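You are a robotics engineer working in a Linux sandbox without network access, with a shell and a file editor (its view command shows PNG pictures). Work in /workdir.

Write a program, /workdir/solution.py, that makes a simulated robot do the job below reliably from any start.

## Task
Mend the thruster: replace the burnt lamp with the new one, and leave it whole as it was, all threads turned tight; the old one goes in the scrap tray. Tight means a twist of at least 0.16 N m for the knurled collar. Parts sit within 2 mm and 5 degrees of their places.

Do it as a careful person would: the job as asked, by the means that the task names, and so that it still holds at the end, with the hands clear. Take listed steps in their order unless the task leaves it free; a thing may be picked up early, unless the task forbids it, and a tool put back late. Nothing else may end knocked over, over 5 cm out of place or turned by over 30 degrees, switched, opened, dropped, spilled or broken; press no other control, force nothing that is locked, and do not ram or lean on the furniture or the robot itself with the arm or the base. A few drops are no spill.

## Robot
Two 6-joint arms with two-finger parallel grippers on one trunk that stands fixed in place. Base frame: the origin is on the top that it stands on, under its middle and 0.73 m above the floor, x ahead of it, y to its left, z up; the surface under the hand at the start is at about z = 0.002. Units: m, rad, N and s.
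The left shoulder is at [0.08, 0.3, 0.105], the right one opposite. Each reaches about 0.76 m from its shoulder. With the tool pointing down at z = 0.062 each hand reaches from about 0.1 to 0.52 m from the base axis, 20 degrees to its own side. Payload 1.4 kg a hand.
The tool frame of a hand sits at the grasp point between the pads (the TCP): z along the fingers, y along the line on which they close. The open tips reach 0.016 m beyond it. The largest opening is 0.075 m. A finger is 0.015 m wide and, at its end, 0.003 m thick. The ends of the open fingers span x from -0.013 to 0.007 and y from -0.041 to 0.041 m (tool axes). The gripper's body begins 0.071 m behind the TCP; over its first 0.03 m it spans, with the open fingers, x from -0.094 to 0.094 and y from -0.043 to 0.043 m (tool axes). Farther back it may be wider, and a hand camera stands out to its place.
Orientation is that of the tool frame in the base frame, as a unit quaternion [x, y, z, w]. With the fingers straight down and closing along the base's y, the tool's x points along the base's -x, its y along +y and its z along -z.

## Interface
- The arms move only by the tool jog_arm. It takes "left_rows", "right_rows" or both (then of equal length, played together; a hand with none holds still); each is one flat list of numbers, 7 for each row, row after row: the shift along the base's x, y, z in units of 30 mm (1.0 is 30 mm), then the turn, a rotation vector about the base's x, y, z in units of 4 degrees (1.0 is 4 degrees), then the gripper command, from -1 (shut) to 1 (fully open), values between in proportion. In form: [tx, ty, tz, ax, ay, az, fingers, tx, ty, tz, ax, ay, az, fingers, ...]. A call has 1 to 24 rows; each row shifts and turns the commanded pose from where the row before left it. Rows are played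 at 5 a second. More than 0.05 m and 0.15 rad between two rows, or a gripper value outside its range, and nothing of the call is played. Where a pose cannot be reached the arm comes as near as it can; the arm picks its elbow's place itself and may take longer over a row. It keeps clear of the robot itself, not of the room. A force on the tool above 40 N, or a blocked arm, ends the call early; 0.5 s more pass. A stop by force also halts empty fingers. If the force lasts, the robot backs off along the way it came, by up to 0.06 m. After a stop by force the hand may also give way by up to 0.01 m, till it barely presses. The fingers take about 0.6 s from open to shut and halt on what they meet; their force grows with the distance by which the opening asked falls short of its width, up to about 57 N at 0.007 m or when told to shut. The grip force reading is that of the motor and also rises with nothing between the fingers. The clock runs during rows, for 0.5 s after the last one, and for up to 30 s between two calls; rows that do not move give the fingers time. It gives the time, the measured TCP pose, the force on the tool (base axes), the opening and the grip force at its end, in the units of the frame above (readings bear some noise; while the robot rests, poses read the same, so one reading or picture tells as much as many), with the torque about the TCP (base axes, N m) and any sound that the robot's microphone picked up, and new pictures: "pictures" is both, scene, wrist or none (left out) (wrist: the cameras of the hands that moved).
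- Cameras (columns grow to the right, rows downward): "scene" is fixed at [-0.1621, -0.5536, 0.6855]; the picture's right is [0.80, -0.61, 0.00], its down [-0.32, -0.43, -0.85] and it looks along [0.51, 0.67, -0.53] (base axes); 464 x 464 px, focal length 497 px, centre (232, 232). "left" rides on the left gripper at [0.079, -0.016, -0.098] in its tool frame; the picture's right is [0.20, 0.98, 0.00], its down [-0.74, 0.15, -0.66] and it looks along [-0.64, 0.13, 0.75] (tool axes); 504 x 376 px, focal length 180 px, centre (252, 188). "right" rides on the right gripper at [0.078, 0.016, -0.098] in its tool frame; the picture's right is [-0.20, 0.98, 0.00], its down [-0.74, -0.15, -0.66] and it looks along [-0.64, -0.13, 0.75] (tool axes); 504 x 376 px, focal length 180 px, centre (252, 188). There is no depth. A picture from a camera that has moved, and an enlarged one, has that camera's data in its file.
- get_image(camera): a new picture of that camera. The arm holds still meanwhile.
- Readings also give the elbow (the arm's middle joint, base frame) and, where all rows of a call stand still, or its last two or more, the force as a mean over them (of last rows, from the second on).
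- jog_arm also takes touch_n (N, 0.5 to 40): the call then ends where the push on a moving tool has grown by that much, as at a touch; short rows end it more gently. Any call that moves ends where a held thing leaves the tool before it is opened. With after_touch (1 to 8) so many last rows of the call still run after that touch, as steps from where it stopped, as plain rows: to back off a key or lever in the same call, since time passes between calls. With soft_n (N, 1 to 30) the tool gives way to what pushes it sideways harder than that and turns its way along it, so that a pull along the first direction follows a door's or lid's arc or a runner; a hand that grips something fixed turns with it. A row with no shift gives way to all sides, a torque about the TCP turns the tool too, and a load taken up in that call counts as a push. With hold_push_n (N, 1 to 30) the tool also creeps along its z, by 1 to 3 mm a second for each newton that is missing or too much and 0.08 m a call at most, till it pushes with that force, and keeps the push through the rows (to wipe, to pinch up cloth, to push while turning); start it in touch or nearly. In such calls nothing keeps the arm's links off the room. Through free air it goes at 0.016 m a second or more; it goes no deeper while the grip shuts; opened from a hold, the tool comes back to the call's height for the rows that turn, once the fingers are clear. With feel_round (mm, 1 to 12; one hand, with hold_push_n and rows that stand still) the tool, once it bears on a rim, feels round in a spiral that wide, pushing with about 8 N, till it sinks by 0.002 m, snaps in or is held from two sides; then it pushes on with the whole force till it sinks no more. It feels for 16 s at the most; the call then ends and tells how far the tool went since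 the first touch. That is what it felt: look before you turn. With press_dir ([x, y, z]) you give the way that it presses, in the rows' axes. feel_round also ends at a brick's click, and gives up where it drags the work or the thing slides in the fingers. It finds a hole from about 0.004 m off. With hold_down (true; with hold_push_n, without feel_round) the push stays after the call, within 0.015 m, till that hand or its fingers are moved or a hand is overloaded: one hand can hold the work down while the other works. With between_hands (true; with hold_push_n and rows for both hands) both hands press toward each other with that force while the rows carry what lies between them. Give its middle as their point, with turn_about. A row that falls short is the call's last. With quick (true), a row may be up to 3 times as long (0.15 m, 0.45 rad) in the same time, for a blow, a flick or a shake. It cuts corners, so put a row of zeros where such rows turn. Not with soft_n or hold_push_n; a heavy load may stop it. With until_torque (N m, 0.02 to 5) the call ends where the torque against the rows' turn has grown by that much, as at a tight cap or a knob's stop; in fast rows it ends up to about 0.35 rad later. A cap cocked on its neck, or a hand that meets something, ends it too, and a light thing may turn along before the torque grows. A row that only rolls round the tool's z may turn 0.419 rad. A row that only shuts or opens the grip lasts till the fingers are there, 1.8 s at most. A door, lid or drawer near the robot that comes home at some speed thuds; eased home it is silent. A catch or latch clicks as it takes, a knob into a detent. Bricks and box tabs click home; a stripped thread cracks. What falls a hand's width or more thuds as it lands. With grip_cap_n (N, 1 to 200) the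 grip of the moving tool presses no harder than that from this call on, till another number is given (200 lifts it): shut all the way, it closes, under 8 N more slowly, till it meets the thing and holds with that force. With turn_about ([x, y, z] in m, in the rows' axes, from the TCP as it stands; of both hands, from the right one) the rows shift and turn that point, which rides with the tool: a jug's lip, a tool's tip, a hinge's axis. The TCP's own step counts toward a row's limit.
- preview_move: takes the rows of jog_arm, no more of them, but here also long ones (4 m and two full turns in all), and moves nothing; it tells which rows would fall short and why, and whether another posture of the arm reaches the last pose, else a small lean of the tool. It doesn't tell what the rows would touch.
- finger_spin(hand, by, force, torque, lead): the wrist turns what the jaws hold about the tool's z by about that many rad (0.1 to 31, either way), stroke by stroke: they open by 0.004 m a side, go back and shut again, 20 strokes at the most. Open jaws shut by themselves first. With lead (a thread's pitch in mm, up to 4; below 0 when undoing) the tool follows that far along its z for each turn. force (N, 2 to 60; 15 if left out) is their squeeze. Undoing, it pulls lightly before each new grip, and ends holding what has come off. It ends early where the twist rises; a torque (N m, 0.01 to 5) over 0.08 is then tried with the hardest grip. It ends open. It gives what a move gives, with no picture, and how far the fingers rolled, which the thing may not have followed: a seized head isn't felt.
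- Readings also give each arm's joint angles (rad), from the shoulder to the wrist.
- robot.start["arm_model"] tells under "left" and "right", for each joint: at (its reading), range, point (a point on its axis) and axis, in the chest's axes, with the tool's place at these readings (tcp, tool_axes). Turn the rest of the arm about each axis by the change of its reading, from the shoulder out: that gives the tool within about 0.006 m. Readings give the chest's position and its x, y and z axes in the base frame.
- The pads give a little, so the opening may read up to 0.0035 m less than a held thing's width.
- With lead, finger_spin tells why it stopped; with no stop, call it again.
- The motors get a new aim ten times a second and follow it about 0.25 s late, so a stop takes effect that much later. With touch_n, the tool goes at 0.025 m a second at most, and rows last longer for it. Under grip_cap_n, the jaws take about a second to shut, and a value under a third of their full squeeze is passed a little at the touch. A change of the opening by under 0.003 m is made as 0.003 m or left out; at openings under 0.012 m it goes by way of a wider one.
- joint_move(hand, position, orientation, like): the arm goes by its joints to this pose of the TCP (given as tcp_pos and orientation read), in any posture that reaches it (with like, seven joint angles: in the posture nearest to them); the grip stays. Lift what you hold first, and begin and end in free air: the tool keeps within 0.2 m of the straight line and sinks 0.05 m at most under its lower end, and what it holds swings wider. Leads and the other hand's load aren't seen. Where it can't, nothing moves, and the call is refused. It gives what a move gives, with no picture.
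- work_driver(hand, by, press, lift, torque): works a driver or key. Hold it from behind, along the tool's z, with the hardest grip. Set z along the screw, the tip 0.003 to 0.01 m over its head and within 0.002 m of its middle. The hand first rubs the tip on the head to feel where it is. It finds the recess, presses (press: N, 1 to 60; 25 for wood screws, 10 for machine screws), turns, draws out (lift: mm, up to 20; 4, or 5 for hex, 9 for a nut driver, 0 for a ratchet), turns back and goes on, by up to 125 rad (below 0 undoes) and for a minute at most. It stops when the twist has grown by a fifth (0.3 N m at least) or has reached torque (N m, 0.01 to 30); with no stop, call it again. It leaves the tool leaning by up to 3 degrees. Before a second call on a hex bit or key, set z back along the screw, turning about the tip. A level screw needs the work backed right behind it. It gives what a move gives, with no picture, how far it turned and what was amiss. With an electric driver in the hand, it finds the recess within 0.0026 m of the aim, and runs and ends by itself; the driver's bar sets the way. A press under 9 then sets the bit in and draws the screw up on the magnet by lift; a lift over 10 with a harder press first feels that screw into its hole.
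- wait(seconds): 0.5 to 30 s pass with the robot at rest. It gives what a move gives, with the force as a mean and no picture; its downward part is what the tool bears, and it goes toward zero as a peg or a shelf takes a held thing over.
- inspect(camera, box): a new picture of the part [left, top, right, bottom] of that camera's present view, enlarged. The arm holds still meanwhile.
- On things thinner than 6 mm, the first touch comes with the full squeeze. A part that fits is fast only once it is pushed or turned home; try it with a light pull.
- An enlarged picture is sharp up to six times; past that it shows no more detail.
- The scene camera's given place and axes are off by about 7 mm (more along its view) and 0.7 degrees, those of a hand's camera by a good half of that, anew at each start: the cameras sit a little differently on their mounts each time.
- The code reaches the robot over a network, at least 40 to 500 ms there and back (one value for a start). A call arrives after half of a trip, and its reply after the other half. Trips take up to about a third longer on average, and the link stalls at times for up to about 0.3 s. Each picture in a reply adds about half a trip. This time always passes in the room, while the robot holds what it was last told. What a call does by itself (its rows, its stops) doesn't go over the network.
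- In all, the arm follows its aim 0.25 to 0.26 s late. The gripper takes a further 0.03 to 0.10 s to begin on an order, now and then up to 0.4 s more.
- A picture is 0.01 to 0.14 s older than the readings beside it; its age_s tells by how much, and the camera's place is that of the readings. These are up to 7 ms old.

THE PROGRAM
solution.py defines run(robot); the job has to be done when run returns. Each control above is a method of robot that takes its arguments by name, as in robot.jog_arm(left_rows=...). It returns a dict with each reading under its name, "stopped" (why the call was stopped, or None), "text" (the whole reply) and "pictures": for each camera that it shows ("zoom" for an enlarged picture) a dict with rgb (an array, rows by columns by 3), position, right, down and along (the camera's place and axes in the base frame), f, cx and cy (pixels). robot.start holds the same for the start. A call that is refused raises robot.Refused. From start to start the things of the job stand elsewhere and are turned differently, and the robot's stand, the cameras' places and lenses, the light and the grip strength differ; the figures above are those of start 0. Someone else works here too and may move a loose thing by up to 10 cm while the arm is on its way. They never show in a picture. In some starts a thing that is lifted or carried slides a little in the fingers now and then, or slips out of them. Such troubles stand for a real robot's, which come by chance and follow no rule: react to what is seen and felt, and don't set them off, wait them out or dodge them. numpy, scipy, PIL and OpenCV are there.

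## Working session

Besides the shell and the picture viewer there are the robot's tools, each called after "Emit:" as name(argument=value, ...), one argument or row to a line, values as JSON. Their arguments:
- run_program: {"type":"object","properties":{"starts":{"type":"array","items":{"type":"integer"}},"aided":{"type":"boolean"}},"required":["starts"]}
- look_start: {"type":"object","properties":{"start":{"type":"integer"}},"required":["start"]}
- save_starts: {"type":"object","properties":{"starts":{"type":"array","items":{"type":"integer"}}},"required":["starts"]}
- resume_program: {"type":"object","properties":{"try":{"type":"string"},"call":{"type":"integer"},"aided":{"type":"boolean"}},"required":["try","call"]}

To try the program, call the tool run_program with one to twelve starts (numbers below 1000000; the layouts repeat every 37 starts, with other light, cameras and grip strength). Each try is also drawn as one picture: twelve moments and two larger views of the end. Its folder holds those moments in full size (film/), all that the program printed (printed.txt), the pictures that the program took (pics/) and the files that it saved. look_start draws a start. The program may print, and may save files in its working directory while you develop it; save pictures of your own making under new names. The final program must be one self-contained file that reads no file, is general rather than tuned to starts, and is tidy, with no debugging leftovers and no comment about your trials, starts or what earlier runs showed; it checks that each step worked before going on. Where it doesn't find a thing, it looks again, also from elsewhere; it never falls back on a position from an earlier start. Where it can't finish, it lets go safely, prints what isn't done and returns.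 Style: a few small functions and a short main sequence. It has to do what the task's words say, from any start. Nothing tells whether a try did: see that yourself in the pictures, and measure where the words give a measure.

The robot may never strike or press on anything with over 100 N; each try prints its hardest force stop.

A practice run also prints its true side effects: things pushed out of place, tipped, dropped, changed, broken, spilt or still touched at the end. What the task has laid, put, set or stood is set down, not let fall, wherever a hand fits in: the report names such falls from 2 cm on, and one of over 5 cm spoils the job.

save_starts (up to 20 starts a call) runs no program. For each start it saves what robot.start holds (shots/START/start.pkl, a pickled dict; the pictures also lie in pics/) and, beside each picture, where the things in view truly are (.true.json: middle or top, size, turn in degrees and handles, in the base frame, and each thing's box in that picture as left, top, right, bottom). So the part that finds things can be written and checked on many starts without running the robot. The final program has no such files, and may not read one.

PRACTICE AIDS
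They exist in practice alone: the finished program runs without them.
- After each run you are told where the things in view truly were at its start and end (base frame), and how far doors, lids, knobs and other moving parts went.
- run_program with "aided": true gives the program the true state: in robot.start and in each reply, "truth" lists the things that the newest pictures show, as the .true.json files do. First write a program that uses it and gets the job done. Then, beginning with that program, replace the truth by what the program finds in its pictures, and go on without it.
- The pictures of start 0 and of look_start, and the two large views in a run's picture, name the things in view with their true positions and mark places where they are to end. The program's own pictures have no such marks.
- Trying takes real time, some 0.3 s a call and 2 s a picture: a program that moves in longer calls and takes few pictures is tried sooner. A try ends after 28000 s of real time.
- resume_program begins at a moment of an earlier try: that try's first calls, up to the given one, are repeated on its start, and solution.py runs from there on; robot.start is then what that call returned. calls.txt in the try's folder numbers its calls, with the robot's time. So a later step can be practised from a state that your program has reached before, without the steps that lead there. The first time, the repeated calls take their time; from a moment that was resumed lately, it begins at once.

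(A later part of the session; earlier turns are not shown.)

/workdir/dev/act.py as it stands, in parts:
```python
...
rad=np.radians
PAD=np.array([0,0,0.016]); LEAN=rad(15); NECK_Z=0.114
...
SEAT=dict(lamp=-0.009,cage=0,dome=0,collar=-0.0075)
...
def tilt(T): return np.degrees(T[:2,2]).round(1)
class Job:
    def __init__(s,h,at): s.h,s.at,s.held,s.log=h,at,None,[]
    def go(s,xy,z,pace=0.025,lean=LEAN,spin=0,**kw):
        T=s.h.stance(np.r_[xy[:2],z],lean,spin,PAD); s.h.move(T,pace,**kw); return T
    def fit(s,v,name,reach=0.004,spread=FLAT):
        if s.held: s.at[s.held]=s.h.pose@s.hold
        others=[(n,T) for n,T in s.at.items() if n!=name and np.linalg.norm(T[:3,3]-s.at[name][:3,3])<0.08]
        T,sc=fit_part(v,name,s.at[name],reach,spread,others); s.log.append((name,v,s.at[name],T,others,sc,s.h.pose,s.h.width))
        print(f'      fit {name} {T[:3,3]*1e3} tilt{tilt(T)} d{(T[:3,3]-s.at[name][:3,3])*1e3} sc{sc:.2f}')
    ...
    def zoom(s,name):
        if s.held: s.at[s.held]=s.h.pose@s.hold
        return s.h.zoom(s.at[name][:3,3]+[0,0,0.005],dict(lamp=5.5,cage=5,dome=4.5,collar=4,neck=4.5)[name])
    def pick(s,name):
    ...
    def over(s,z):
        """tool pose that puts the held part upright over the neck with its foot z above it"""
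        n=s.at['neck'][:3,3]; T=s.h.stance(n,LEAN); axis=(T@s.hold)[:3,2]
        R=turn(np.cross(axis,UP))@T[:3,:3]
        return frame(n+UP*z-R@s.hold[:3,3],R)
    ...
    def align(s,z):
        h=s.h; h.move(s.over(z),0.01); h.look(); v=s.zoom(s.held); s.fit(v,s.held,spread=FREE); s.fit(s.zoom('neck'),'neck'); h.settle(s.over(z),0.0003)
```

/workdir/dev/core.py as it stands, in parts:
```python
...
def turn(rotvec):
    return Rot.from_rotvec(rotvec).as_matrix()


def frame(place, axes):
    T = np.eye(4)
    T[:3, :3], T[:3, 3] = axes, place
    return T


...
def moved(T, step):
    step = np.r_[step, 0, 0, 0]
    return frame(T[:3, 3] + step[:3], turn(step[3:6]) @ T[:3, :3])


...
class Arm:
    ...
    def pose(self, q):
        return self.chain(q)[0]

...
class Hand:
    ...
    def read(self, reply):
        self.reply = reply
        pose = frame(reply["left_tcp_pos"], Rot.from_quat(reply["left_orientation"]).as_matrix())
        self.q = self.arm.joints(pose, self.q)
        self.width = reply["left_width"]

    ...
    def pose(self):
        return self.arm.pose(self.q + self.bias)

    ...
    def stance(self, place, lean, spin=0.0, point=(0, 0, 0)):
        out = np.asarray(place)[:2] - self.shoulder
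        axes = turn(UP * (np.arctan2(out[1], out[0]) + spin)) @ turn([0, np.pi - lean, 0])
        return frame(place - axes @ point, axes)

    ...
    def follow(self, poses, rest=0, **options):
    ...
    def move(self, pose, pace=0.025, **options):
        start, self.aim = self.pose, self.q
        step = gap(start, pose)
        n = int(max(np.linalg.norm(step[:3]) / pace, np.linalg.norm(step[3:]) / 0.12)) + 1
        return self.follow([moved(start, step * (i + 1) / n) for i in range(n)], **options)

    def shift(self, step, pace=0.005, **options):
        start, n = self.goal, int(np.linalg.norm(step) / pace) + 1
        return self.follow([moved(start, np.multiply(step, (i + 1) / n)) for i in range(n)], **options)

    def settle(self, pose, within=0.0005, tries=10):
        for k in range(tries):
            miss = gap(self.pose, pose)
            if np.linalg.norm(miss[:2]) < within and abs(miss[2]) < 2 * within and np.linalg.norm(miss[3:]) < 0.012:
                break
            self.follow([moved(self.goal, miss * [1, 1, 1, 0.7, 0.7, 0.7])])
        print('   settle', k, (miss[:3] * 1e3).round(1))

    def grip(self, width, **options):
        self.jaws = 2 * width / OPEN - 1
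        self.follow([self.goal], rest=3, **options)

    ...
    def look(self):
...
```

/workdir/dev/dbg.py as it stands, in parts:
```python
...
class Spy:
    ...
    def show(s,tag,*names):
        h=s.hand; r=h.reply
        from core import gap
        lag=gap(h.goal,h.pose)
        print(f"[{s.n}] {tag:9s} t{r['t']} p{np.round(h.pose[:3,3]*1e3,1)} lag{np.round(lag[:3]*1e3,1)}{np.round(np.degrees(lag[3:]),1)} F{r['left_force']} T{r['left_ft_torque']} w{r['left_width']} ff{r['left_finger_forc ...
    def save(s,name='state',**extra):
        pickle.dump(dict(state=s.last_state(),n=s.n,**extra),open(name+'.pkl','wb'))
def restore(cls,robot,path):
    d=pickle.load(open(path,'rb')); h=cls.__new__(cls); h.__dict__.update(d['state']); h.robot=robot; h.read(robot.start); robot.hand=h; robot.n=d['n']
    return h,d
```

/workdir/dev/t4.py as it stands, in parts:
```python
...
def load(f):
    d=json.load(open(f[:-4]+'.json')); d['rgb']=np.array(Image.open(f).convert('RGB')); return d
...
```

```bash
cd /workdir; cat > solution.py <<'EOF'
import sys; sys.path.insert(0,'/workdir/dev')
from act import *
from dbg import *
np.set_printoptions(precision=2)
def run(robot):
    robot=Spy(robot); h,d=restore(Hand,robot,'/workdir/runs/014_start0/state_a.pkl')
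    h.shift([0,0,0.02]); out=[]
    for ax in (1,0,2):
        for sgn,n in ((1,16),(-1,24),(1,8)):
            for i in range(n):
                h.shift(np.eye(3)[ax]*sgn*(0.0003 if ax<2 else 0.0006)); out.append((ax,h.aim.copy(),h.q.copy(),h.goal,h.pose,h.reply['left_force']))
    for i in range(4):
        h.read(robot.wait(seconds=1)); out.append((3,h.aim.copy(),h.q.copy(),h.goal,h.pose,h.reply['left_force']))
    pickle.dump(out,open('log.pkl','wb'))
EOF
grep -n aligned runs/014_start0/printed.txt | cut -c1-30; tail -1 runs/014_start0/calls.txt;  sed -n '317,322p' runs/014_start0/calls.txt
```

```text
24:[319] aligned   t490.2 p[35
329 502.4 s inspect
317 490.2 s jog_arm
318 490.6 s get_image
319 491.5 s inspect
320 493.2 s jog_arm
321 494.4 s jog_arm
322 495.4 s jog_arm
```

Emit:
resume_program(
  try="014_start0",
  call=319,
  aided=true,
)

```text
start 0: the program ran to its end; ended at 660 s after 149 calls; force stops 0; side effects: ep lamp is still touched; picture: runs/015_start0/film.png
truly, at the start (base frame, m): thruster body middle [0.353, 0.081, 0.058], turned -97.0 degrees; lamp middle [0.339, -0.018, 0.012], turned 142.0 degrees; thruster dome middle [0.353, 0.081, 0.132], turned -97.0 degrees; knurled collar middle [0.353, 0.081, 0.114], turned -97.0 degrees; scrap top [0.3, 0.283, 0.006], turned -90.0 degrees; landing leg middle [0.441, -0.263, 0.044], turned 180.0 degrees; landing leg middle [0.441, -0.219, 0.044], turned -180.0 degrees; white fuel tank middle [0.34, -0.262, 0.024], turned -90.0 degrees; orange fuel tank middle [0.34, -0.202, 0.024], turned -90.0 degrees; scrap tray middle [0.3, 0.283, 0.013], turned -90.0 degrees; landing leg middle [0.441, -0.175, 0.044], turned -180.0 degrees; moon base middle [0.37, -0.412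, 0.037], turned -90.0 degrees; orange fuel tank middle [0.27, -0.262, 0.024], turned -90.0 degrees; landing leg middle [0.441, -0.131, 0.044], turned -180.0 degrees; leaflet middle [0.64, 0.198, 0.133], turned -89.0 degrees; leaflet middle [0.644, -0.442, 0.133], turned -90.0 degrees
truly, at the end (base frame, m): thruster body middle [0.353, 0.081, 0.058], turned -97.0 degrees; lamp middle [0.352, 0.081, 0.146], turned 154.0 degrees; vane cage middle [0.421, 0.283, 0.013], turned -64.0 degrees; thruster dome middle [0.401, 0.34, 0.02], turned -59.0 degrees; knurled collar middle [0.454, 0.224, 0.01], turned -17.0 degrees; burnt lamp middle [0.3, 0.282, 0.016], turned -66.0 degrees; scrap top [0.3, 0.283, 0.006], turned -90.0 degrees; landing leg middle [0.441, -0.263, 0.044], turned 180.0 degrees; landing leg middle [0.441, -0.219, 0.044], turned -180.0 degrees; white fuel tank middle [0.34, -0.262, 0.024], turned -90.0 degrees; orange fuel tank middle [0.34, -0.202, 0.024], turned -90.0 degrees; landing leg middle [0.441, -0.175, 0.044], turned -180.0 degrees; moon base middle [0.37, -0.412, 0.037], turned -90.0 degrees; orange fuel tank middle [0.27, -0.262, 0.024], turned -90.0 degrees; landing leg middle [0.441, -0.131, 0.044], turned -180.0 degrees; white fuel tank middle [0.28, -0.137, 0.024], turned -90.0 degrees
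```

```bash
cd /workdir; cat > dev/t10.py <<'EOF'
import pickle,numpy as np,cv2
from PIL import Image
o=pickle.load(open('runs/015_start0/log.pkl','rb'))
A=np.array([x[1] for x in o]);Q=np.array([x[2] for x in o]);G=np.array([x[3][:3,3] for x in o]);P=np.array([x[4][:3,3] for x in o])
im=np.full((1000,1500,3),255,np.uint8)
def plot(k,a,b,t):
    x0,y0=(k%3)*500,(k//3)*330; lo,hi=min(a.min(),b.min()),max(a.max(),b.max())
    for v,c in((a,(200,0,0)),(b,(0,0,200))):
        pts=np.c_[x0+10+np.arange(len(v))*3.2,y0+310-(v-lo)/(hi-lo)*280].astype(np.int32); cv2.polylines(im,[pts],False,c,1)
        for p in pts: cv2.circle(im,tuple(p),1,c,-1)
    cv2.putText(im,f'{t} span {hi-lo:.1f}',(x0+10,y0+20),0,.6,(0,0,0))
for k in range(6): plot(k,A[:,k]*1e3,Q[:,k]*1e3,f'joint{k+1} mrad')
for k in range(3): plot(6+k,G[:,k]*1e3,P[:,k]*1e3,'xyz'[k]+' mm')
Image.fromarray(im).save('dev/m.png')
EOF
python3 dev/t10.py
```

```text
(no output)
```

View /workdir/dev/m.png

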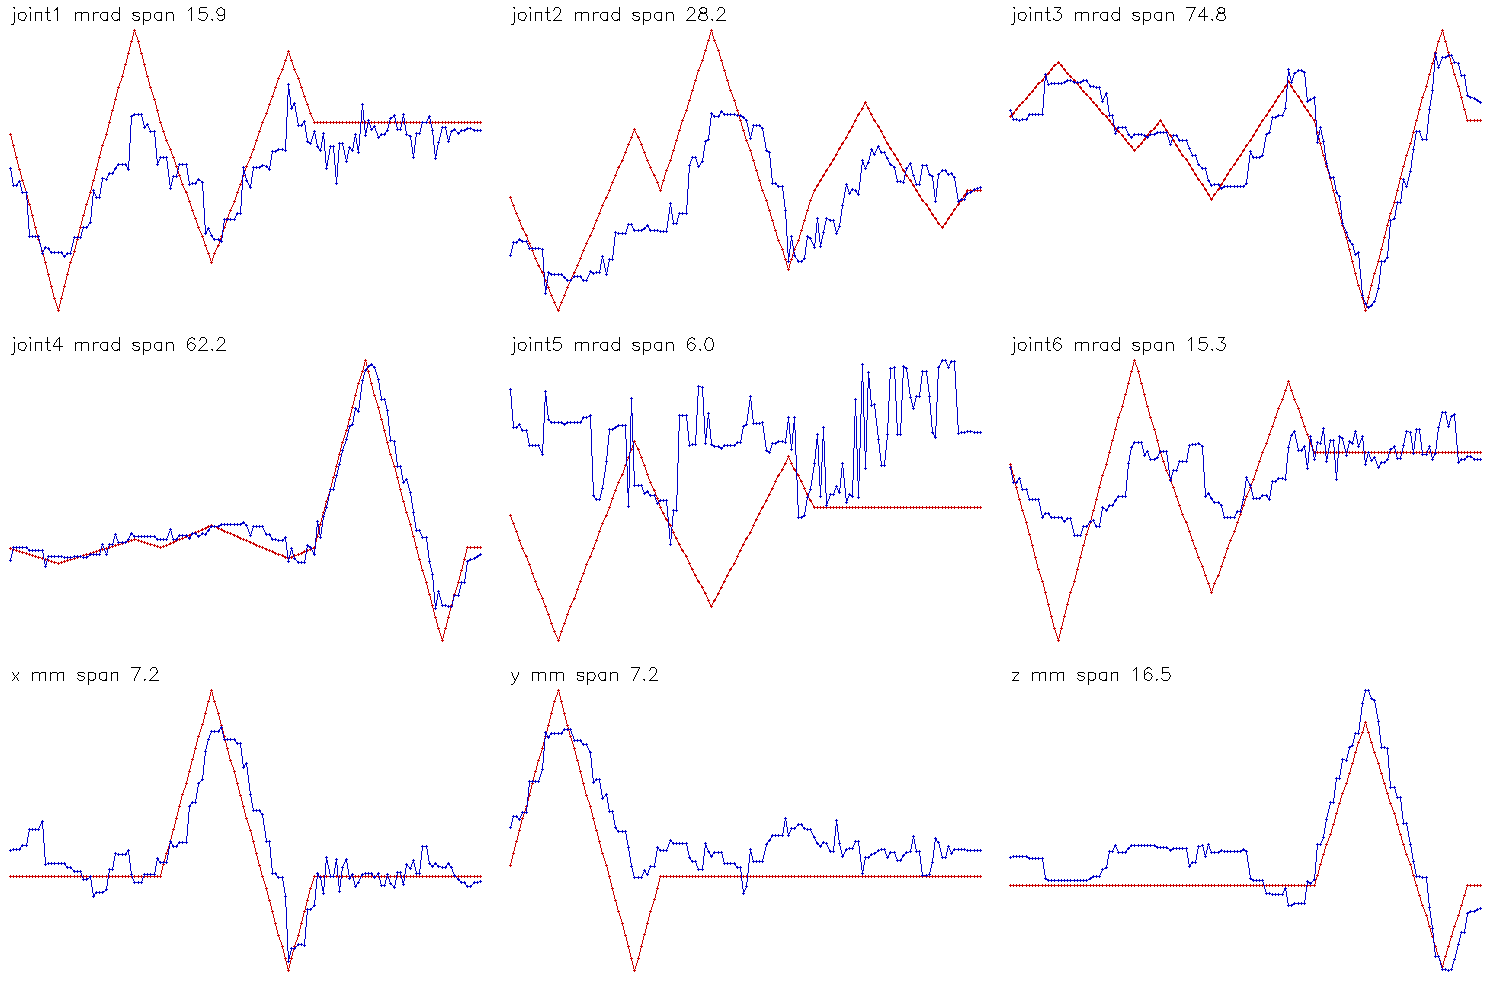

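```bash
cd /workdir; cat > solution.py <<'EOF'
import sys; sys.path.insert(0,'/workdir/dev')
from act import *
from dbg import *
np.set_printoptions(precision=2)
def run(robot):
    robot=Spy(robot); h,d=restore(Hand,robot,'/workdir/runs/014_start0/state_a.pkl')
    j=Job(h,d['at']); j.hold=d['hold']; j.held='lamp'
    for off in [(0,0),(.6,0),(-.6,0),(0,.6),(0,-.6),(1.2,0),(-1.2,0),(0,1.2),(0,-1.2),(2,0),(0,2)]:
        o=np.r_[off,0]*1e-3
        h.move(moved(j.over(0.008),o),0.005); h.look(); j.fit(j.zoom('lamp'),'lamp',spread=FREE)
        T=moved(j.over(0),o); tr=[]
        for k in range(14):
            miss=gap(h.pose,T); f=h.reply['left_force'][2]
            e=(o-miss[:3])*1e3
            if e[2]<1.5: tr.append(f'({e[0]:.1f},{e[1]:.1f},{e[2]:.1f}|{f:.0f})')
            if f>5 or e[2]<-4: break
            h.follow([moved(h.goal,np.r_[miss[:2]*0.5,-0.0015])])
        print(off,*tr)
        h.shift([0,0,0.008])
EOF
sed -i 's/^        print(f.      fit/        if s.loud: print(f'"'"'      fit/; s/; print(.        hold.,s.hold\[:3,3\]\*1e3,tilt(s.hold))$//; s/^class Job:/class Job:\n    loud=False/' dev/act.py; grep -n "loud\|hold'" dev/act.py
```

```text
10:    loud=False
18:        if s.loud: print(f'      fit {name} {T[:3,3]*1e3} tilt{tilt(T)} d{(T[:3,3]-s.at[name][:3,3])*1e3} sc{sc:.2f}')
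33:        h.look(); v=s.zoom(name); s.fit(v,name); s.held=name; s.hold=np.linalg.inv(h.pose)@s.at[name]; print('        hold',s.hold[:3,3]*1e3,tilt(s.hold)); s.fit(v,name,spread=FREE)
```

Emit:
resume_program(
  try="014_start0",
  call=319,
  aided=true,
)

```text
start 0: the program ran to its end; ended at 664 s after 157 calls; force stops 0; side effects: ep lamp is still touched; picture: runs/016_start0/film.png
truly, at the start (base frame, m): thruster body middle [0.353, 0.081, 0.058], turned -97.0 degrees; lamp middle [0.339, -0.018, 0.012], turned 142.0 degrees; thruster dome middle [0.353, 0.081, 0.132], turned -97.0 degrees; knurled collar middle [0.353, 0.081, 0.114], turned -97.0 degrees; scrap top [0.3, 0.283, 0.006], turned -90.0 degrees; landing leg middle [0.441, -0.263, 0.044], turned 180.0 degrees; landing leg middle [0.441, -0.219, 0.044], turned -180.0 degrees; white fuel tank middle [0.34, -0.262, 0.024], turned -90.0 degrees; orange fuel tank middle [0.34, -0.202, 0.024], turned -90.0 degrees; scrap tray middle [0.3, 0.283, 0.013], turned -90.0 degrees; landing leg middle [0.441, -0.175, 0.044], turned -180.0 degrees; moon base middle [0.37, -0.412, 0.037], turned -90.0 degrees; orange fuel tank middle [0.27, -0.262, 0.024], turned -90.0 degrees; landing leg middle [0.441, -0.131, 0.044], turned -180.0 degrees; leaflet middle [0.64, 0.198, 0.133], turned -89.0 degrees; leaflet middle [0.644, -0.442, 0.133], turned -90.0 degrees
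truly, at the end (base frame, m): thruster body middle [0.353, 0.081, 0.058], turned -97.0 degrees; lamp middle [0.352, 0.084, 0.125], turned 153.0 degrees; vane cage middle [0.421, 0.283, 0.013], turned -64.0 degrees; thruster dome middle [0.401, 0.34, 0.02], turned -59.0 degrees; knurled collar middle [0.454, 0.224, 0.01], turned -17.0 degrees; burnt lamp middle [0.3, 0.282, 0.016], turned -66.0 degrees; scrap top [0.3, 0.283, 0.006], turned -90.0 degrees; landing leg middle [0.441, -0.263, 0.044], turned 180.0 degrees; landing leg middle [0.441, -0.219, 0.044], turned -180.0 degrees; white fuel tank middle [0.34, -0.262, 0.024], turned -90.0 degrees; orange fuel tank middle [0.34, -0.202, 0.024], turned -90.0 degrees; landing leg middle [0.441, -0.175, 0.044], turned -180.0 degrees; moon base middle [0.37, -0.412, 0.037], turned -90.0 degrees; orange fuel tank middle [0.27, -0.262, 0.024], turned -90.0 degrees; landing leg middle [0.441, -0.131, 0.044], turned -180.0 degrees; white fuel tank middle [0.28, -0.137, 0.024], turned -90.0 degrees
(0, 0) (-0.5,0.0,0.8|-1) (0.1,-0.7,0.1|0) (0.3,-0.5,-0.2|0) (0.8,-0.4,-0.6|1) (1.2,-0.1,-1.1|2) (0.3,-0.5,-1.5|3) (0.3,0.1,-4.5|-0)
(0.6, 0) (0.6,-0.2,1.0|0) (0.6,-0.2,-0.7|1) (0.7,-0.3,-1.0|2) (0.6,-0.0,-4.9|1)
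(-0.6, 0) (-0.3,-0.7,0.6|0) (-0.0,-0.6,-0.8|2) (0.4,-0.3,-3.2|0) (0.2,-0.3,-5.5|-0)
(0, 0.6) (0.1,0.8,-0.0|0) (-0.2,0.5,-0.0|2) (-0.2,0.5,-0.1|4) (0.0,0.7,-0.2|3) (0.1,0.8,-0.2|6)
(0, -0.6) (-0.8,-0.7,0.0|2) (-0.5,-0.5,-0.1|0) (-0.5,-0.5,-0.2|3) (-0.4,-0.5,-0.2|4) (-0.5,-0.4,-0.3|5)
(1.2, 0) (1.6,-0.3,-0.1|1) (1.5,-0.3,-0.2|2) (1.0,-0.5,-1.0|2) (1.0,-0.2,-1.2|4) (0.5,0.4,-5.1|0)
(-1.2, 0) (-1.0,0.1,-0.2|1) (-1.1,-0.0,-0.3|3) (-1.0,0.2,-0.4|3) (-1.0,0.3,-0.5|5) (-1.4,-0.1,-0.5|5)
(0, 1.2) (0.0,0.4,0.5|0) (0.4,1.2,-0.3|2) (0.3,1.3,-0.4|2) (0.1,1.4,-0.4|2) (0.1,1.5,-0.6|3) (-0.2,1.3,-0.7|4) (-0.0,1.4,-0.7|4) (-0.3,1.3,-0.8|4) (-0.6,0.5,-0.5|5)
(0, -1.2) (-0.6,-1.1,0.1|-0) (-0.1,-1.2,-0.0|0) (-0.1,-1.3,-0.4|1) (0.6,-0.8,-1.1|4) (-0.1,-0.7,-2.1|1) (0.5,-0.3,-5.9|0)
(2, 0) (1.6,-0.2,0.2|-0) (2.1,-0.6,-0.2|2) (1.6,-0.1,-0.9|2) (1.4,-0.2,-1.1|2) (1.2,-0.0,-1.4|5) (1.5,-0.4,-2.3|0) (1.4,-0.2,-6.7|0)
(0, 2) (0.2,2.1,1.2|1) (0.1,2.1,0.3|-0) (0.1,2.4,-0.6|0) (-0.0,2.4,-0.7|1) (-0.0,2.3,-0.8|2) (-0.5,2.0,-0.8|3) (-0.4,2.2,-0.9|4) (-0.3,2.3,-1.0|6)
```

```bash
cd /workdir; cat >> dev/act.py <<'EOF'
    def press(s,T,tries=25,push=3):
        """down to the pose T, steering sideways all the way; returns the height left"""
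        h=s.h; tr=[]; free=None; stalled=0
        for k in range(60):
            miss=gap(h.pose,T); f=h.reply['left_force'][2]
            if k==1: free=f
            load=f-free if k>1 else 0
            tr.append(f'({-miss[0]*1e3:.1f},{-miss[1]*1e3:.1f},{-miss[2]*1e3:.1f}|{f:.0f})')
            stalled=stalled+1 if load>push else 0
            if (stalled and miss[2]>-0.0015) or stalled>4 or miss[2]>0.003: break
            h.follow([moved(h.goal,np.r_[miss[:2]*0.5,-0.002 if load<push else 0])])
        print('   ',*tr)
        return -miss[2]
    def release(s):
        h=s.h; name=s.held; s.at[name]=h.pose@s.hold; s.held=None
        h.grip(min(OPEN,h.width+0.012)); h.robot.show('open',name); h.shift([0,0,0.045],0.01)
        p=s.at['neck'][:3,3]; s.at[name]=frame(p+UP*SEAT[name],np.eye(3)); h.look(); v=s.zoom(name); s.fit(v,'neck'); s.fit(v,name); h.robot.show('left',name,'body')
    def fetch(s,name,above):
        s.go(s.h.pose[:3,3],0.175); s.go(s.at[name][:3,3],0.175); s.pick(name); s.go(s.at[name][:3,3],0.175); s.go(s.at['neck'][:3,3],0.175); s.align(above)
EOF
cat > solution.py <<'EOF'
import sys; sys.path.insert(0,'/workdir/dev')
from act import *
from dbg import *
np.set_printoptions(precision=2)
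def run(robot):
    robot=Spy(robot); h,d=restore(Hand,robot,'/workdir/runs/014_start0/state.pkl')
    j=Job(h,d['at']); j.hold=d['hold']; j.held='lamp'; j.loud=True
    j.release()
    j.fetch('cage',0.02); j.press(j.over(0)); j.release()
    j.fetch('dome',0.03); j.press(j.over(0)); j.release()
    j.fetch('collar',0.042); j.press(j.over(-0.0075)); robot.show('collar','collar','dome','body')
    h.look(); v=j.zoom('collar'); j.fit(v,'collar',spread=FREE)
    robot.save(at=j.at,hold=j.hold); pickle.dump(j.log,open('log.pkl','wb'))
EOF
```

```text
(no output)
```

Emit:
resume_program(
  try="014_start0",
  call=329,
  aided=true,
)

```text
start 0: the program ran to its end; ended at 725 s after 176 calls; force stops 0; side effects: ep collar is still touched; picture: runs/017_start0/film.png
truly, at the start (base frame, m): thruster body middle [0.353, 0.081, 0.058], turned -97.0 degrees; lamp middle [0.339, -0.018, 0.012], turned 142.0 degrees; thruster dome middle [0.353, 0.081, 0.132], turned -97.0 degrees; knurled collar middle [0.353, 0.081, 0.114], turned -97.0 degrees; scrap top [0.3, 0.283, 0.006], turned -90.0 degrees; landing leg middle [0.441, -0.263, 0.044], turned 180.0 degrees; landing leg middle [0.441, -0.219, 0.044], turned -180.0 degrees; white fuel tank middle [0.34, -0.262, 0.024], turned -90.0 degrees; orange fuel tank middle [0.34, -0.202, 0.024], turned -90.0 degrees; scrap tray middle [0.3, 0.283, 0.013], turned -90.0 degrees; landing leg middle [0.441, -0.175, 0.044], turned -180.0 degrees; moon base middle [0.37, -0.412, 0.037], turned -90.0 degrees; orange fuel tank middle [0.27, -0.262, 0.024], turned -90.0 degrees; landing leg middle [0.441, -0.131, 0.044], turned -180.0 degrees; leaflet middle [0.64, 0.198, 0.133], turned -89.0 degrees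; leaflet middle [0.644, -0.442, 0.133], turned -90.0 degrees
truly, at the end (base frame, m): thruster body middle [0.353, 0.081, 0.058], turned -97.0 degrees; thruster dome middle [0.353, 0.081, 0.132], turned -102.0 degrees; knurled collar middle [0.353, 0.081, 0.12], turned -44.0 degrees; burnt lamp middle [0.3, 0.282, 0.016], turned -66.0 degrees; scrap top [0.3, 0.283, 0.006], turned -90.0 degrees; landing leg middle [0.441, -0.263, 0.044], turned 180.0 degrees; landing leg middle [0.441, -0.219, 0.044], turned -180.0 degrees; white fuel tank middle [0.34, -0.262, 0.024], turned -90.0 degrees; orange fuel tank middle [0.34, -0.202, 0.024], turned -90.0 degrees; landing leg middle [0.441, -0.175, 0.044], turned -180.0 degrees; moon base middle [0.37, -0.412, 0.037], turned -90.0 degrees; orange fuel tank middle [0.27, -0.262, 0.024], turned -90.0 degrees; landing leg middle [0.441, -0.131, 0.044], turned -180.0 degrees; white fuel tank middle [0.28, -0.137, 0.024], turned -90.0 degrees; scrap tray middle [0.3, 0.283, 0.013], turned -90.0 degrees; leaflet middle [0.644, -0.442, 0.133], turned -90.0 degrees
0.2, -0.1] T[0.02, 0.01, 0.01] w0.0466 ff0.1 dome[0.353, 0.081, 0.132]y-102t0
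      fit neck [353.01  78.15 114.  ] tilt[0. 0.] d[-0.1  -0.13  0.  ] sc0.63
      fit dome [353.06  78.09 114.  ] tilt[0. 0.] d[-0.04 -0.19  0.  ] sc0.81
[435] left      t638.8 p[350.4  79.6 182.6] lag[ 0.2 -1.   0. ][-0.1 -0.  -0.3] F[-1.0, 0.0, 0.0] T[0.03, 0.0, 0.01] w0.0466 ff0.0 body[0.353, 0.081, 0.058]y-97t0 dome[0.353, 0.081, 0.132]y-102t0
      fit collar [454.03 220.88   2.  ] tilt[0. 0.] d[ 0.03 -0.02  0.  ] sc0.75
      fit collar [454.06 220.93   2.  ] tilt[0. 0.] d[0.04 0.05 0.  ] sc0.80
   settle 5 [ 0.2 -0.1  0.2]
[449] at        t658.9 p[449.8 221.8  20.2] lag[-2.4  2.5 -1.5][0.6 0.6 0.2] F[-0.5, 0.1, -0.3] T[0.02, 0.01, -0.03] w0.0729 ff0.0 collar[0.454, 0.224, 0.01]y-17t0
[450] grip      t661.9 p[450.7 219.7  19.9] lag[-1.6  0.4 -1.8][0.4 0.4 0.2] F[-0.9, 0.5, 0.7] T[-0.04, 0.01, 0.01] w0.054 ff16.6 collar[0.454, 0.223, 0.01]y-18t0
      fit collar [453.7  219.74   2.  ] tilt[0. 0.] d[-0.36 -1.19  0.  ] sc0.80
        hold [ 2.01  0.41 18.47] [-14.9   0. ]
      fit collar [453.6  219.74   2.09] tilt[0. 0.] d[-0.1  -0.    0.09] sc0.81
[453] lift      t666.1 p[449.7 220.6  44.9] lag[-2.6  1.1 -7.3][0.4 1.1 0.1] F[0.8, 0.0, 0.4] T[0.02, 0.0, 0.0] w0.054 ff15.9 collar[0.452, 0.223, 0.035]y-18t1
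      fit collar [452.23 220.44  26.62] tilt[0.7 0. ] d[-0.07  0.    0.04] sc0.79
      fit collar [348.94  70.74 155.99] tilt[ 0.3 -0.6] d[-0.1   0.03  0.06] sc0.76
      fit neck [353.24  78.27 114.  ] tilt[0. 0.] d[0.23 0.12 0.  ] sc0.63
   settle 9 [0.5 0.  1.5]
    (-0.4,-0.4,49.6|-2) (0.1,-1.3,49.5|0) (0.6,0.7,45.6|0) (-0.0,-0.3,43.1|0) (0.2,0.3,39.7|1) (0.5,-0.2,38.2|0) (0.2,-0.3,35.7|1) (-0.2,0.1,33.0|0) (-0.4,0.5,31.6|-1) (0.1,0.1,29.9|0) (0.5,-0.5,28.3|0) (0.0,-0.4,26.0|0) (-0.4,0.3,23.1|0) (0.2,-0.1,21.6|-1) (0.1,-0.3,19.7|0) (0.0,0.5,17.6|0) (0.3,0.9,15.8|1) (-0.2,-0.4,14.7|0) (-0.4,-0.1,12.1|-1) (-0.0,-0.4,10.7|0) (-0.5,0.1,7.5|0) (-0.5,-0.2,6.5|0) (-0.4,0.3,5.1|1) (-0.6,0.0,5.1|3) (-0.5,0.3,5.0|4) (-0.5,0.3,5.0|4) (-0.1,0.7,4.9|1) (-0.3,0.4,4.9|5) (-0.4,0.4,4.9|3) (-0.4,0.4,4.8|6) (-0.4,0.4,4.8|5) (-0.2,0.6,4.7|4) (-0.7,-0.0,4.8|4) (-0.7,-0.0,4.8|4)
[503] collar    t723.5 p[350.3  79.6 129.5] lag[-3.9  1.   7.7][-0.1 -0.1  0.1] F[0.7, 0.3, 3.9] T[-0.07, 0.05, 0.04] w0.054 ff16.6 body[0.353, 0.081, 0.058]y-97t0 dome[0.353, 0.081, 0.132]y-102t0 collar[0.353, 0.081, 0.12]y-44t0
      fit collar [353.15  78.2  112.36] tilt[ 0.2 -0.1] d[ 0.01  0.02 -0.19] sc0.69
```

```bash
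cd /workdir; cut -c1-420 runs/017_start0/printed.txt; tail -1 runs/017_start0/calls.txt
```

```text
[330] open      t504.5 p[351.8  82.4 132.4] lag[3.  3.  4.5][ 0.4 -0.3  0.1] F[0.2, -0.9, 2.2] T[0.01, 0.05, 0.02] w0.0307 ff0.0 lamp[0.353, 0.081, 0.115]y153t0 lamp[0.3, 0.282, 0.016]y-66t0
      fit neck [353.26  78.27 114.  ] tilt[0. 0.] d[0.1  0.16 0.  ] sc0.65
      fit lamp [353.93  77.92 105.  ] tilt[0. 0.] d[ 0.77 -0.19  0.  ] sc0.64
[333] left      t506.6 p[349.4  82.4 174.1] lag[0.8 3.1 1.3][ 0.3 -0.4 -0.1] F[-2.1, 1.0, -0.3] T[0.02, -0.05, -0.01] w0.0307 ff0.0 body[0.353, 0.081, 0.058]y-97t0 lamp[0.353, 0.081, 0.115]y153t0 lamp[0.3, 0.282, 0.016]y-66t0
      fit cage [421.49 280.46   2.  ] tilt[0. 0.] d[ 0.19 -0.04  0.  ] sc0.96
      fit cage [421.41 280.58   2.  ] tilt[0. 0.] d[-0.07  0.12  0.  ] sc0.78
   settle 2 [-0.2  0.2  0.3]
[344] at        t523.6 p[417.4 280.6  20.6] lag[-0.3 -0.6 -1.8][-0.1 -0.  -0.2] F[-0.7, -0.6, 0.3] T[-0.04, -0.01, -0.01] w0.0477 ff0.0 cage[0.421, 0.283, 0.013]y-64t0
[345] grip      t526.7 p[417.4 280.9  20.5] lag[-0.4 -0.3 -1.9][ 0.1  0.1 -0.3] F[0.4, -0.2, 1.5] T[-0.01, 0.0, -0.02] w0.0292 ff15.5 cage[0.421, 0.283, 0.013]y-64t0
      fit cage [421.43 280.27   2.  ] tilt[0. 0.] d[ 0.02 -0.31  0.  ] sc0.66
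        hold [ 0.89  0.4  18.71] [-14.6   0.1]
      fit cage [421.6  280.34   1.62] tilt[ 0.6 -0.2] d[ 0.17  0.07 -0.38] sc0.66
[348] lift      t530.8 p[415.4 280.   45.6] lag[-2.5 -0.4 -6.7][ 0.1  0.5 -0.4] F[-0.2, -0.4, -0.3] T[-0.01, 0.02, -0.01] w0.0292 ff15.4 cage[0.419, 0.283, 0.039]y-64t1
      fit cage [419.32 280.22  26.87] tilt[ 1.2 -0.1] d[-0.07 -0.02  0.02] sc0.61
      fit cage [350.06  69.46 131.03] tilt[ 0.2 -1.1] d[ 0.07 -0.01 -0.01] sc0.54
      fit neck [353.18  78.11 114.  ] tilt[0. 0.] d[-0.08 -0.16  0.  ] sc0.70
   settle 2 [0.1 0.1 0.2]
    (-0.1,-0.1,19.8|0) (0.4,0.4,17.3|1) (-0.4,-0.1,14.9|0) (0.0,-0.2,13.2|0) (-0.4,0.3,10.8|-0) (0.2,0.4,10.4|1) (-0.4,-0.4,8.2|-0) (-0.1,-0.1,6.3|0) (-0.0,-0.2,4.2|0) (0.0,0.1,1.9|-0) (-0.4,0.3,-0.1|0) (0.4,-0.5,-0.9|1) (0.6,-0.2,-1.0|2) (0.3,-0.3,-1.1|4) (0.2,-0.3,-1.1|4)
[372] open      t560.1 p[349.9  80.4 130.9] lag[ 0.4 -2.   4. ][-0.  -0.2  0.2] F[0.9, -1.4, 1.3] T[0.03, -0.02, 0.0] w0.0414 ff0.2 cage[0.353, 0.08, 0.125]y-98t0
      fit neck [353.09  78.33 114.  ] tilt[0. 0.] d[-0.09  0.22  0.  ] sc0.57
      fit cage [353.26  77.72 114.  ] tilt[0. 0.] d[ 0.07 -0.39  0.  ] sc0.88
[375] left      t562.0 p[348.   82.  171.8] lag[-0.3 -0.8 -1.1][ 0.2 -0.   0.2] F[-0.7, 0.2, -0.9] T[-0.02, 0.01, 0.01] w0.0414 ff0.0 body[0.353, 0.081, 0.058]y-97t0 cage[0.353, 0.08, 0.125]y-98t0
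      fit dome [401.66 336.74   2.  ] tilt[0. 0.] d[ 0.16 -0.06  0.  ] sc0.80
      fit dome [401.64 336.89   2.  ] tilt[0. 0.] d[-0.02  0.15  0.  ] sc0.78
   settle 9 [ 1.  -0.   0.6]
[394] at        t588.3 p[399.4 336.1  27.9] lag[-0.5 -0.9 -2. ][-0.3  0.2 -0.2] F[1.7, -0.2, 0.7] T[0.0, 0.04, -0.04] w0.0603 ff0.1 dome[0.401, 0.34, 0.02]y-59t0
[395] grip      t591.9 p[399.2 336.9  27.2] lag[-0.7 -0.1 -2.7][-0.3  0.2 -0.3] F[-0.2, 0.0, 0.7] T[0.0, 0.02, 0.02] w0.0348 ff17.0 dome[0.401, 0.339, 0.02]y-59t0
      fit dome [401.61 336.78   2.  ] tilt[0. 0.] d[-0.04 -0.1   0.  ] sc0.76
        hold [ 4.58  0.4  24.88] [-15.2   0.2]
      fit dome [401.58 336.73   2.08] tilt[-0.2  0.3] d[-0.03 -0.05  0.08] sc0.76
[398] lift      t596.1 p[398.3 335.9  52.6] lag[-1.8 -0.3 -7.2][-0.2  0.8 -0.1] F[-0.3, 0.5, 0.1] T[0.01, -0.03, -0.03] w0.0348 ff16.8 dome[0.4, 0.339, 0.045]y-59t1
      fit dome [400.06 336.56  27.52] tilt[0.8 0.2] d[-0.13  0.    0.02] sc0.77
      fit dome [348.44  68.03 138.62] tilt[ 0.6 -0.7] d[ 0.1  -0.09 -0.14] sc0.69
      fit neck [353.1   78.28 114.  ] tilt[0. 0.] d[ 0.01 -0.05  0.  ] sc0.65
   settle 9 [-0.1  0.2 -0.5]
    (0.1,-0.2,30.5|1) (-0.0,-0.3,27.7|-0) (0.2,0.0,25.9|1) (0.5,0.3,23.3|1) (0.3,0.6,21.0|1) (-0.7,-0.9,19.5|1) (0.0,-0.1,16.7|0) (0.0,0.7,15.4|0) (-0.6,-0.1,13.5|-1) (0.2,-0.3,12.5|0) (0.1,-0.4,9.6|0) (-0.1,0.3,7.0|1) (0.3,-0.3,6.0|0) (-0.6,0.3,3.1|1) (-0.1,-0.4,1.9|-0) (-0.0,0.2,0.1|0) (-0.4,0.0,-0.8|2) (-0.4,-0.3,-1.0|3)
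[432] open      t636.8 p[350.9  79.5 136.7] lag[-0.3 -1.2 -0.2][ 0.   0.  -0.3] F[0.4, 0.2, -0.1] T[0.02, 0.01, 0.01] w0.0466 ff0.1 dome[0.353, 0.081, 0.132]y-102t0
      fit neck [353.01  78.15 114.  ] tilt[0. 0.] d[-0.1  -0.13  0.  ] sc0.63
      fit dome [353.06  78.09 114.  ] tilt[0. 0.] d[-0.04 -0.19  0.  ] sc0.81
[435] left      t638.8 p[350.4  79.6 182.6] lag[ 0.2 -1.   0. ][-0.1 -0.  -0.3] F[-1.0, 0.0, 0.0] T[0.03, 0.0, 0.01] w0.0466 ff0.0 body[0.353, 0.081, 0.058]y-97t0 dome[0.353, 0.081, 0.132]y-102t0
      fit collar [454.03 220.88   2.  ] tilt[0. 0.] d[ 0.03 -0.02  0.  ] sc0.75
      fit collar [454.06 220.93   2.  ] tilt[0. 0.] d[0.04 0.05 0.  ] sc0.80
   settle 5 [ 0.2 -0.1  0.2]
[449] at        t658.9 p[449.8 221.8  20.2] lag[-2.4  2.5 -1.5][0.6 0.6 0.2] F[-0.5, 0.1, -0.3] T[0.02, 0.01, -0.03] w0.0729 ff0.0 collar[0.454, 0.224, 0.01]y-17t0
[450] grip      t661.9 p[450.7 219.7  19.9] lag[-1.6  0.4 -1.8][0.4 0.4 0.2] F[-0.9, 0.5, 0.7] T[-0.04, 0.01, 0.01] w0.054 ff16.6 collar[0.454, 0.223, 0.01]y-18t0
      fit collar [453.7  219.74   2.  ] tilt[0. 0.] d[-0.36 -1.19  0.  ] sc0.80
        hold [ 2.01  0.41 18.47] [-14.9   0. ]
      fit collar [453.6  219.74   2.09] tilt[0. 0.] d[-0.1  -0.    0.09] sc0.81
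[453] lift      t666.1 p[449.7 220.6  44.9] lag[-2.6  1.1 -7.3][0.4 1.1 0.1] F[0.8, 0.0, 0.4] T[0.02, 0.0, 0.0] w0.054 ff15.9 collar[0.452, 0.223, 0.035]y-18t1
      fit collar [452.23 220.44  26.62] tilt[0.7 0. ] d[-0.07  0.    0.04] sc0.79
      fit collar [348.94  70.74 155.99] tilt[ 0.3 -0.6] d[-0.1   0.03  0.06] sc0.76
      fit neck [353.24  78.27 114.  ] tilt[0. 0.] d[0.23 0.12 0.  ] sc0.63
   settle 9 [0.5 0.  1.5]
    (-0.4,-0.4,49.6|-2) (0.1,-1.3,49.5|0) (0.6,0.7,45.6|0) (-0.0,-0.3,43.1|0) (0.2,0.3,39.7|1) (0.5,-0.2,38.2|0) (0.2,-0.3,35.7|1) (-0.2,0.1,33.0|0) (-0.4,0.5,31.6|-1) (0.1,0.1,29.9|0) (0.5,-0.5,28.3|0) (0.0,-0.4,26.0|0) (-0.4,0.3,23.1|0) (0.2,-0.1,21.6|-1) (0.1,-0.3,19.7|0) (0.0,0.5,17.6|0) (0.3,0.9,15.8|1) (-0.2,-0.4,14.7|0) (-0.4,-0.1,12.1|-1) (-0.0,-0.4,10.7|0) (-0.5,0.1,7.5|0) (-0.5,-0.2,6.5|0) (-0.4,0.3,5.1|1) 
[503] collar    t723.5 p[350.3  79.6 129.5] lag[-3.9  1.   7.7][-0.1 -0.1  0.1] F[0.7, 0.3, 3.9] T[-0.07, 0.05, 0.04] w0.054 ff16.6 body[0.353, 0.081, 0.058]y-97t0 dome[0.353, 0.081, 0.132]y-102t0 collar[0.353, 0.081, 0.12]y-44t0
      fit collar [353.15  78.2  112.36] tilt[ 0.2 -0.1] d[ 0.01  0.02 -0.19] sc0.69
505 724.7 s inspect
```

```bash
cd /workdir; cat >> dev/act.py <<'EOF'
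    def twist(s,angle,pace=0.13,rise=0.0,**kw):
        h=s.h; c=s.at['neck'][:3,3]; g=h.goal; n=int(abs(angle)/pace)+1
        return h.follow([frame(c+UP*rise*(i+1)/n,turn(UP*angle*(i+1)/n))@frame(g[:3,3]-c,g[:3,:3]) for i in range(n)],**kw)
    def spin(s):
        x=-s.h.pose[:3,0]; o=s.at['neck'][:2,3]-s.h.shoulder
        return np.angle(complex(*x[:2])/complex(*o))
    def regrip(s,spin,cap=20):
        h=s.h; s.held=None; h.grip(0.068); s.twist(spin-s.spin())
        h.look(); v=s.zoom('collar'); s.fit(v,'collar',spread=FREE)
        h.settle(h.stance(s.at['collar'][:3,3]+UP*0.004,LEAN,spin,PAD),0.0008,4); h.grip(0,grip_cap_n=cap)
EOF
cat > solution.py <<'EOF'
import sys; sys.path.insert(0,'/workdir/dev')
from act import *
from dbg import *
np.set_printoptions(precision=2)
def run(robot):
    robot=Spy(robot); h,d=restore(Hand,robot,'/workdir/runs/017_start0/state.pkl')
    j=Job(h,d['at']); j.hold=d['hold']; j.held='collar'; j.loud=True
    N=('collar','body')
    j.twist(rad(60)); robot.show('back',*N)
    for k in range(10):
        if j.at['collar'][2,3]<0.1075: break
        j.twist(rad(-120),rise=-0.0007,until_torque=0.2); robot.show('stroke',*N)
        j.regrip(rad(60)); robot.show('regrip',*N)
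    robot.save(at=j.at,hold=j.hold); pickle.dump(j.log,open('log.pkl','wb'))
EOF
```

```text
(no output)
```

Emit:
resume_program(
  try="017_start0",
  call=505,
  aided=true,
)

```text
start 0: the program ran to its end; ended at 861 s after 61 calls; force stops 0; side effects: ep collar is still touched; picture: runs/018_start0/film.png
truly, at the start (base frame, m): thruster body middle [0.353, 0.081, 0.058], turned -97.0 degrees; lamp middle [0.339, -0.018, 0.012], turned 142.0 degrees; thruster dome middle [0.353, 0.081, 0.132], turned -97.0 degrees; knurled collar middle [0.353, 0.081, 0.114], turned -97.0 degrees; scrap top [0.3, 0.283, 0.006], turned -90.0 degrees; landing leg middle [0.441, -0.263, 0.044], turned 180.0 degrees; landing leg middle [0.441, -0.219, 0.044], turned -180.0 degrees; white fuel tank middle [0.34, -0.262, 0.024], turned -90.0 degrees; orange fuel tank middle [0.34, -0.202, 0.024], turned -90.0 degrees; scrap tray middle [0.3, 0.283, 0.013], turned -90.0 degrees; landing leg middle [0.441, -0.175, 0.044], turned -180.0 degrees; moon base middle [0.37, -0.412, 0.037], turned -90.0 degrees; orange fuel tank middle [0.27, -0.262, 0.024], turned -90.0 degrees; landing leg middle [0.441, -0.131, 0.044], turned -180.0 degrees; leaflet middle [0.64, 0.198, 0.133], turned -89.0 degrees; leaflet middle [0.644, -0.442, 0.133], turned -90.0 degrees
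truly, at the end (base frame, m): thruster body middle [0.352, 0.081, 0.058], turned -94.0 degrees; thruster dome middle [0.352, 0.081, 0.132], turned -100.0 degrees; knurled collar middle [0.352, 0.081, 0.115], turned 87.0 degrees; burnt lamp middle [0.3, 0.282, 0.016], turned -66.0 degrees; scrap top [0.3, 0.283, 0.006], turned -90.0 degrees; landing leg middle [0.441, -0.263, 0.044], turned 180.0 degrees; landing leg middle [0.441, -0.219, 0.044], turned -180.0 degrees; white fuel tank middle [0.34, -0.262, 0.024], turned -90.0 degrees; orange fuel tank middle [0.34, -0.202, 0.024], turned -90.0 degrees; landing leg middle [0.441, -0.175, 0.044], turned -180.0 degrees; moon base middle [0.37, -0.412, 0.037], turned -90.0 degrees; orange fuel tank middle [0.27, -0.262, 0.024], turned -90.0 degrees; landing leg middle [0.441, -0.131, 0.044], turned -180.0 degrees; scrap tray middle [0.3, 0.283, 0.013], turned -90.0 degrees; leaflet middle [0.644, -0.442, 0.133], turned -90.0 degrees; leaflet middle [0.64, 0.198, 0.133], turned -89.0 degrees
[-4.6 -0.7  0.7][-0.3  0.6  0.1] F[-3.2, 1.0, 0.2] T[-0.02, -0.22, 0.0] w0.0536 ff16.0 body[0.352, 0.081, 0.058]y-94t0 collar[0.352, 0.081, 0.117]y-154t0
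      fit collar [352.36  78.39 109.76] tilt[0.2 0. ] d[ 0.19  0.04 -0.69] sc0.73
   settle 3 [ 0.  -0.4  1.8]
[540] regrip    t798.9 p[348.1  76.7 129.9] lag[-0.9 -1.  -1.1][0.3 0.1 0.2] F[2.2, -2.4, 0.7] T[0.26, 0.15, -0.01] w0.0544 ff16.8 body[0.352, 0.081, 0.058]y-94t0 collar[0.352, 0.081, 0.117]y-154t0
[541] stroke    t803.2 p[349.7  82.8 129.4] lag[-5.2  0.5 -0.9][0.3 0.5 0.2] F[-2.9, 1.5, 0.2] T[0.02, -0.22, 0.04] w0.0544 ff17.3 body[0.352, 0.081, 0.058]y-94t0 collar[0.352, 0.081, 0.117]y87t0
      fit collar [352.26  78.34 109.18] tilt[0.1 0.1] d[-0.1  -0.05 -0.57] sc0.70
   settle 1 [ 0.2  0.1 -0.8]
[547] regrip    t815.0 p[348.8  76.8 128.6] lag[ 0.  -0.5  1. ][ 0.1 -0.2  0.2] F[0.6, -0.3, 0.9] T[0.05, 0.03, 0.0] w0.0544 ff16.2 body[0.352, 0.081, 0.058]y-94t0 collar[0.352, 0.081, 0.117]y86t0
[548] stroke    t819.3 p[349.5  82.4 127.8] lag[-5.  -0.3  0.8][0.  0.7 0.2] F[-2.7, 0.6, -1.1] T[-0.04, -0.23, 0.05] w0.0544 ff16.3 body[0.352, 0.081, 0.058]y-94t0 collar[0.352, 0.081, 0.116]y-34t0
      fit collar [352.2   78.36 108.47] tilt[0.2 0. ] d[-0.06  0.02 -0.72] sc0.70
   settle 0 [ 0.3 -0.2  0.4]
[553] regrip    t829.9 p[349.   76.4 126.6] lag[ 0.3 -0.8 -0.3][ 0.3 -0.2  0. ] F[-0.6, 0.2, 0.6] T[-0.03, -0.02, 0.02] w0.0536 ff16.8 body[0.352, 0.081, 0.058]y-94t0 collar[0.352, 0.081, 0.116]y-34t0
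[554] stroke    t834.3 p[349.6  82.3 126.2] lag[-5.1 -0.5 -0.1][-0.3  0.5  0.7] F[-0.3, -0.1, -1.0] T[0.09, 0.4, 0.04] w0.0536 ff16.7 body[0.352, 0.081, 0.058]y-94t0 collar[0.352, 0.081, 0.115]y-153t0
      fit collar [352.25  78.41 107.8 ] tilt[0.2 0.1] d[ 0.06  0.05 -0.66] sc0.72
   settle 1 [ 0.3 -0.1 -0.1]
[560] regrip    t846.0 p[348.7  76.8 126.9] lag[-0.4 -0.7  0.5][ 0.2 -0.1  0.2] F[1.0, 0.4, -0.3] T[-0.01, 0.0, -0.02] w0.0544 ff16.5 body[0.352, 0.081, 0.058]y-94t0 collar[0.352, 0.081, 0.115]y-153t0
[561] stroke    t850.4 p[349.4  82.3 126.1] lag[-5.2  0.   0.4][0.4 0.7 0.5] F[-3.7, 0.7, -0.3] T[-0.06, -0.27, 0.05] w0.0544 ff16.6 body[0.352, 0.081, 0.058]y-94t0 collar[0.352, 0.081, 0.115]y87t0
      fit collar [352.31  78.38 107.19] tilt[0.  0.1] d[ 0.06 -0.03 -0.62] sc0.70
   settle 0 [-0.5 -0.5 -0.2]
[566] regrip    t861.0 p[349.2  76.8 126.1] lag[ 0.3 -0.5  0.3][ 0.  -0.2  0.2] F[-0.6, -1.2, 0.7] T[-0.06, -0.01, 0.0] w0.0544 ff16.0 body[0.352, 0.081, 0.058]y-94t0 collar[0.352, 0.081, 0.115]y87t0
```

```bash
cd /workdir; cut -c1-260 runs/018_start0/printed.txt | head -14; tail -1 runs/018_start0/calls.txt
```

```text
[506] back      t727.6 p[355.2  79.  128.4] lag[ 1.4 -0.6  5.4][ 0.5 -1.1 -2.9] F[0.4, -0.6, 1.8] T[-0.04, 0.05, -0.63] w0.0536 ff17.1 body[0.352, 0.081, 0.058]y-94t0 collar[0.352, 0.081, 0.12]y-38t0
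[507] stroke    t732.0 p[350.   77.3 127.1] lag[-4.2  0.2  4.8][-0.6  0.2  0.8] F[-1.1, -0.6, 5.6] T[0.04, 0.19, 0.07] w0.0536 ff15.9 body[0.352, 0.081, 0.058]y-94t0 collar[0.352, 0.081, 0.119]y-154t0
      fit collar [352.17  78.37 111.73] tilt[0.1 0. ] d[-0.98  0.17 -0.63] sc0.72
   settle 3 [-0.1 -0.1  0.1]
[515] regrip    t746.0 p[348.   76.4 131.1] lag[ 0.1 -0.9  0.3][ 0.3 -0.1  0.1] F[0.6, -0.3, 0.4] T[0.0, 0.03, 0.04] w0.0544 ff16.2 body[0.352, 0.081, 0.058]y-94t0 collar[0.352, 0.081, 0.119]y-154t0
[516] stroke    t750.3 p[349.5  82.4 130.5] lag[-5.6 -0.9  0.4][-0.   0.5  0.4] F[-1.6, 0.2, 1.4] T[-0.02, -0.05, 0.0] w0.0544 ff16.4 body[0.352, 0.081, 0.058]y-94t0 collar[0.352, 0.081, 0.119]y86t0
      fit collar [352.24  78.35 111.15] tilt[0.2 0. ] d[ 0.07 -0.02 -0.58] sc0.72
   settle 2 [0.5 0.2 0.4]
[523] regrip    t763.2 p[349.   76.4 130.1] lag[-0.7 -1.1  0.5][ 0.3 -0.   0.2] F[-0.1, -1.3, 0.7] T[0.2, 0.0, 0.05] w0.0544 ff15.7 body[0.352, 0.081, 0.058]y-94t0 collar[0.352, 0.081, 0.119]y86t0
[524] stroke    t767.6 p[348.5  80.5 129.4] lag[-5.8 -1.2  0.5][-0.3  0.8  0.3] F[-1.2, 0.3, 2.2] T[0.02, -0.11, 0.01] w0.0544 ff16.1 body[0.352, 0.081, 0.058]y-94t0 collar[0.352, 0.081, 0.118]y-34t0
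      fit collar [352.17  78.35 110.45] tilt[0.1 0. ] d[-0.07 -0.01 -0.7 ] sc0.74
   settle 1 [-0.6 -0.1 -0.2]
[530] regrip    t779.6 p[349.   76.7 130.4] lag[-0.1  0.1  1. ][ 0.2  0.  -0.1] F[-0.1, 2.2, 0.3] T[-0.08, -0.01, -0.01] w0.0536 ff16.8 body[0.352, 0.081, 0.058]y-94t0 collar[0.352, 0.081, 0.118]y-34t0
[531] stroke    t783.9 p[349.2  82.  129.3] lag[-4.6 -0.7  0.7][-0.3  0.6  0.1] F[-3.2, 1.0, 0.2] T[-0.02, -0.22, 0.0] w0.0536 ff16.0 body[0.352, 0.081, 0.058]y-94t0 collar[0.352, 0.081, 0.117]y-154t0
566 861.0 s jog_arm
```

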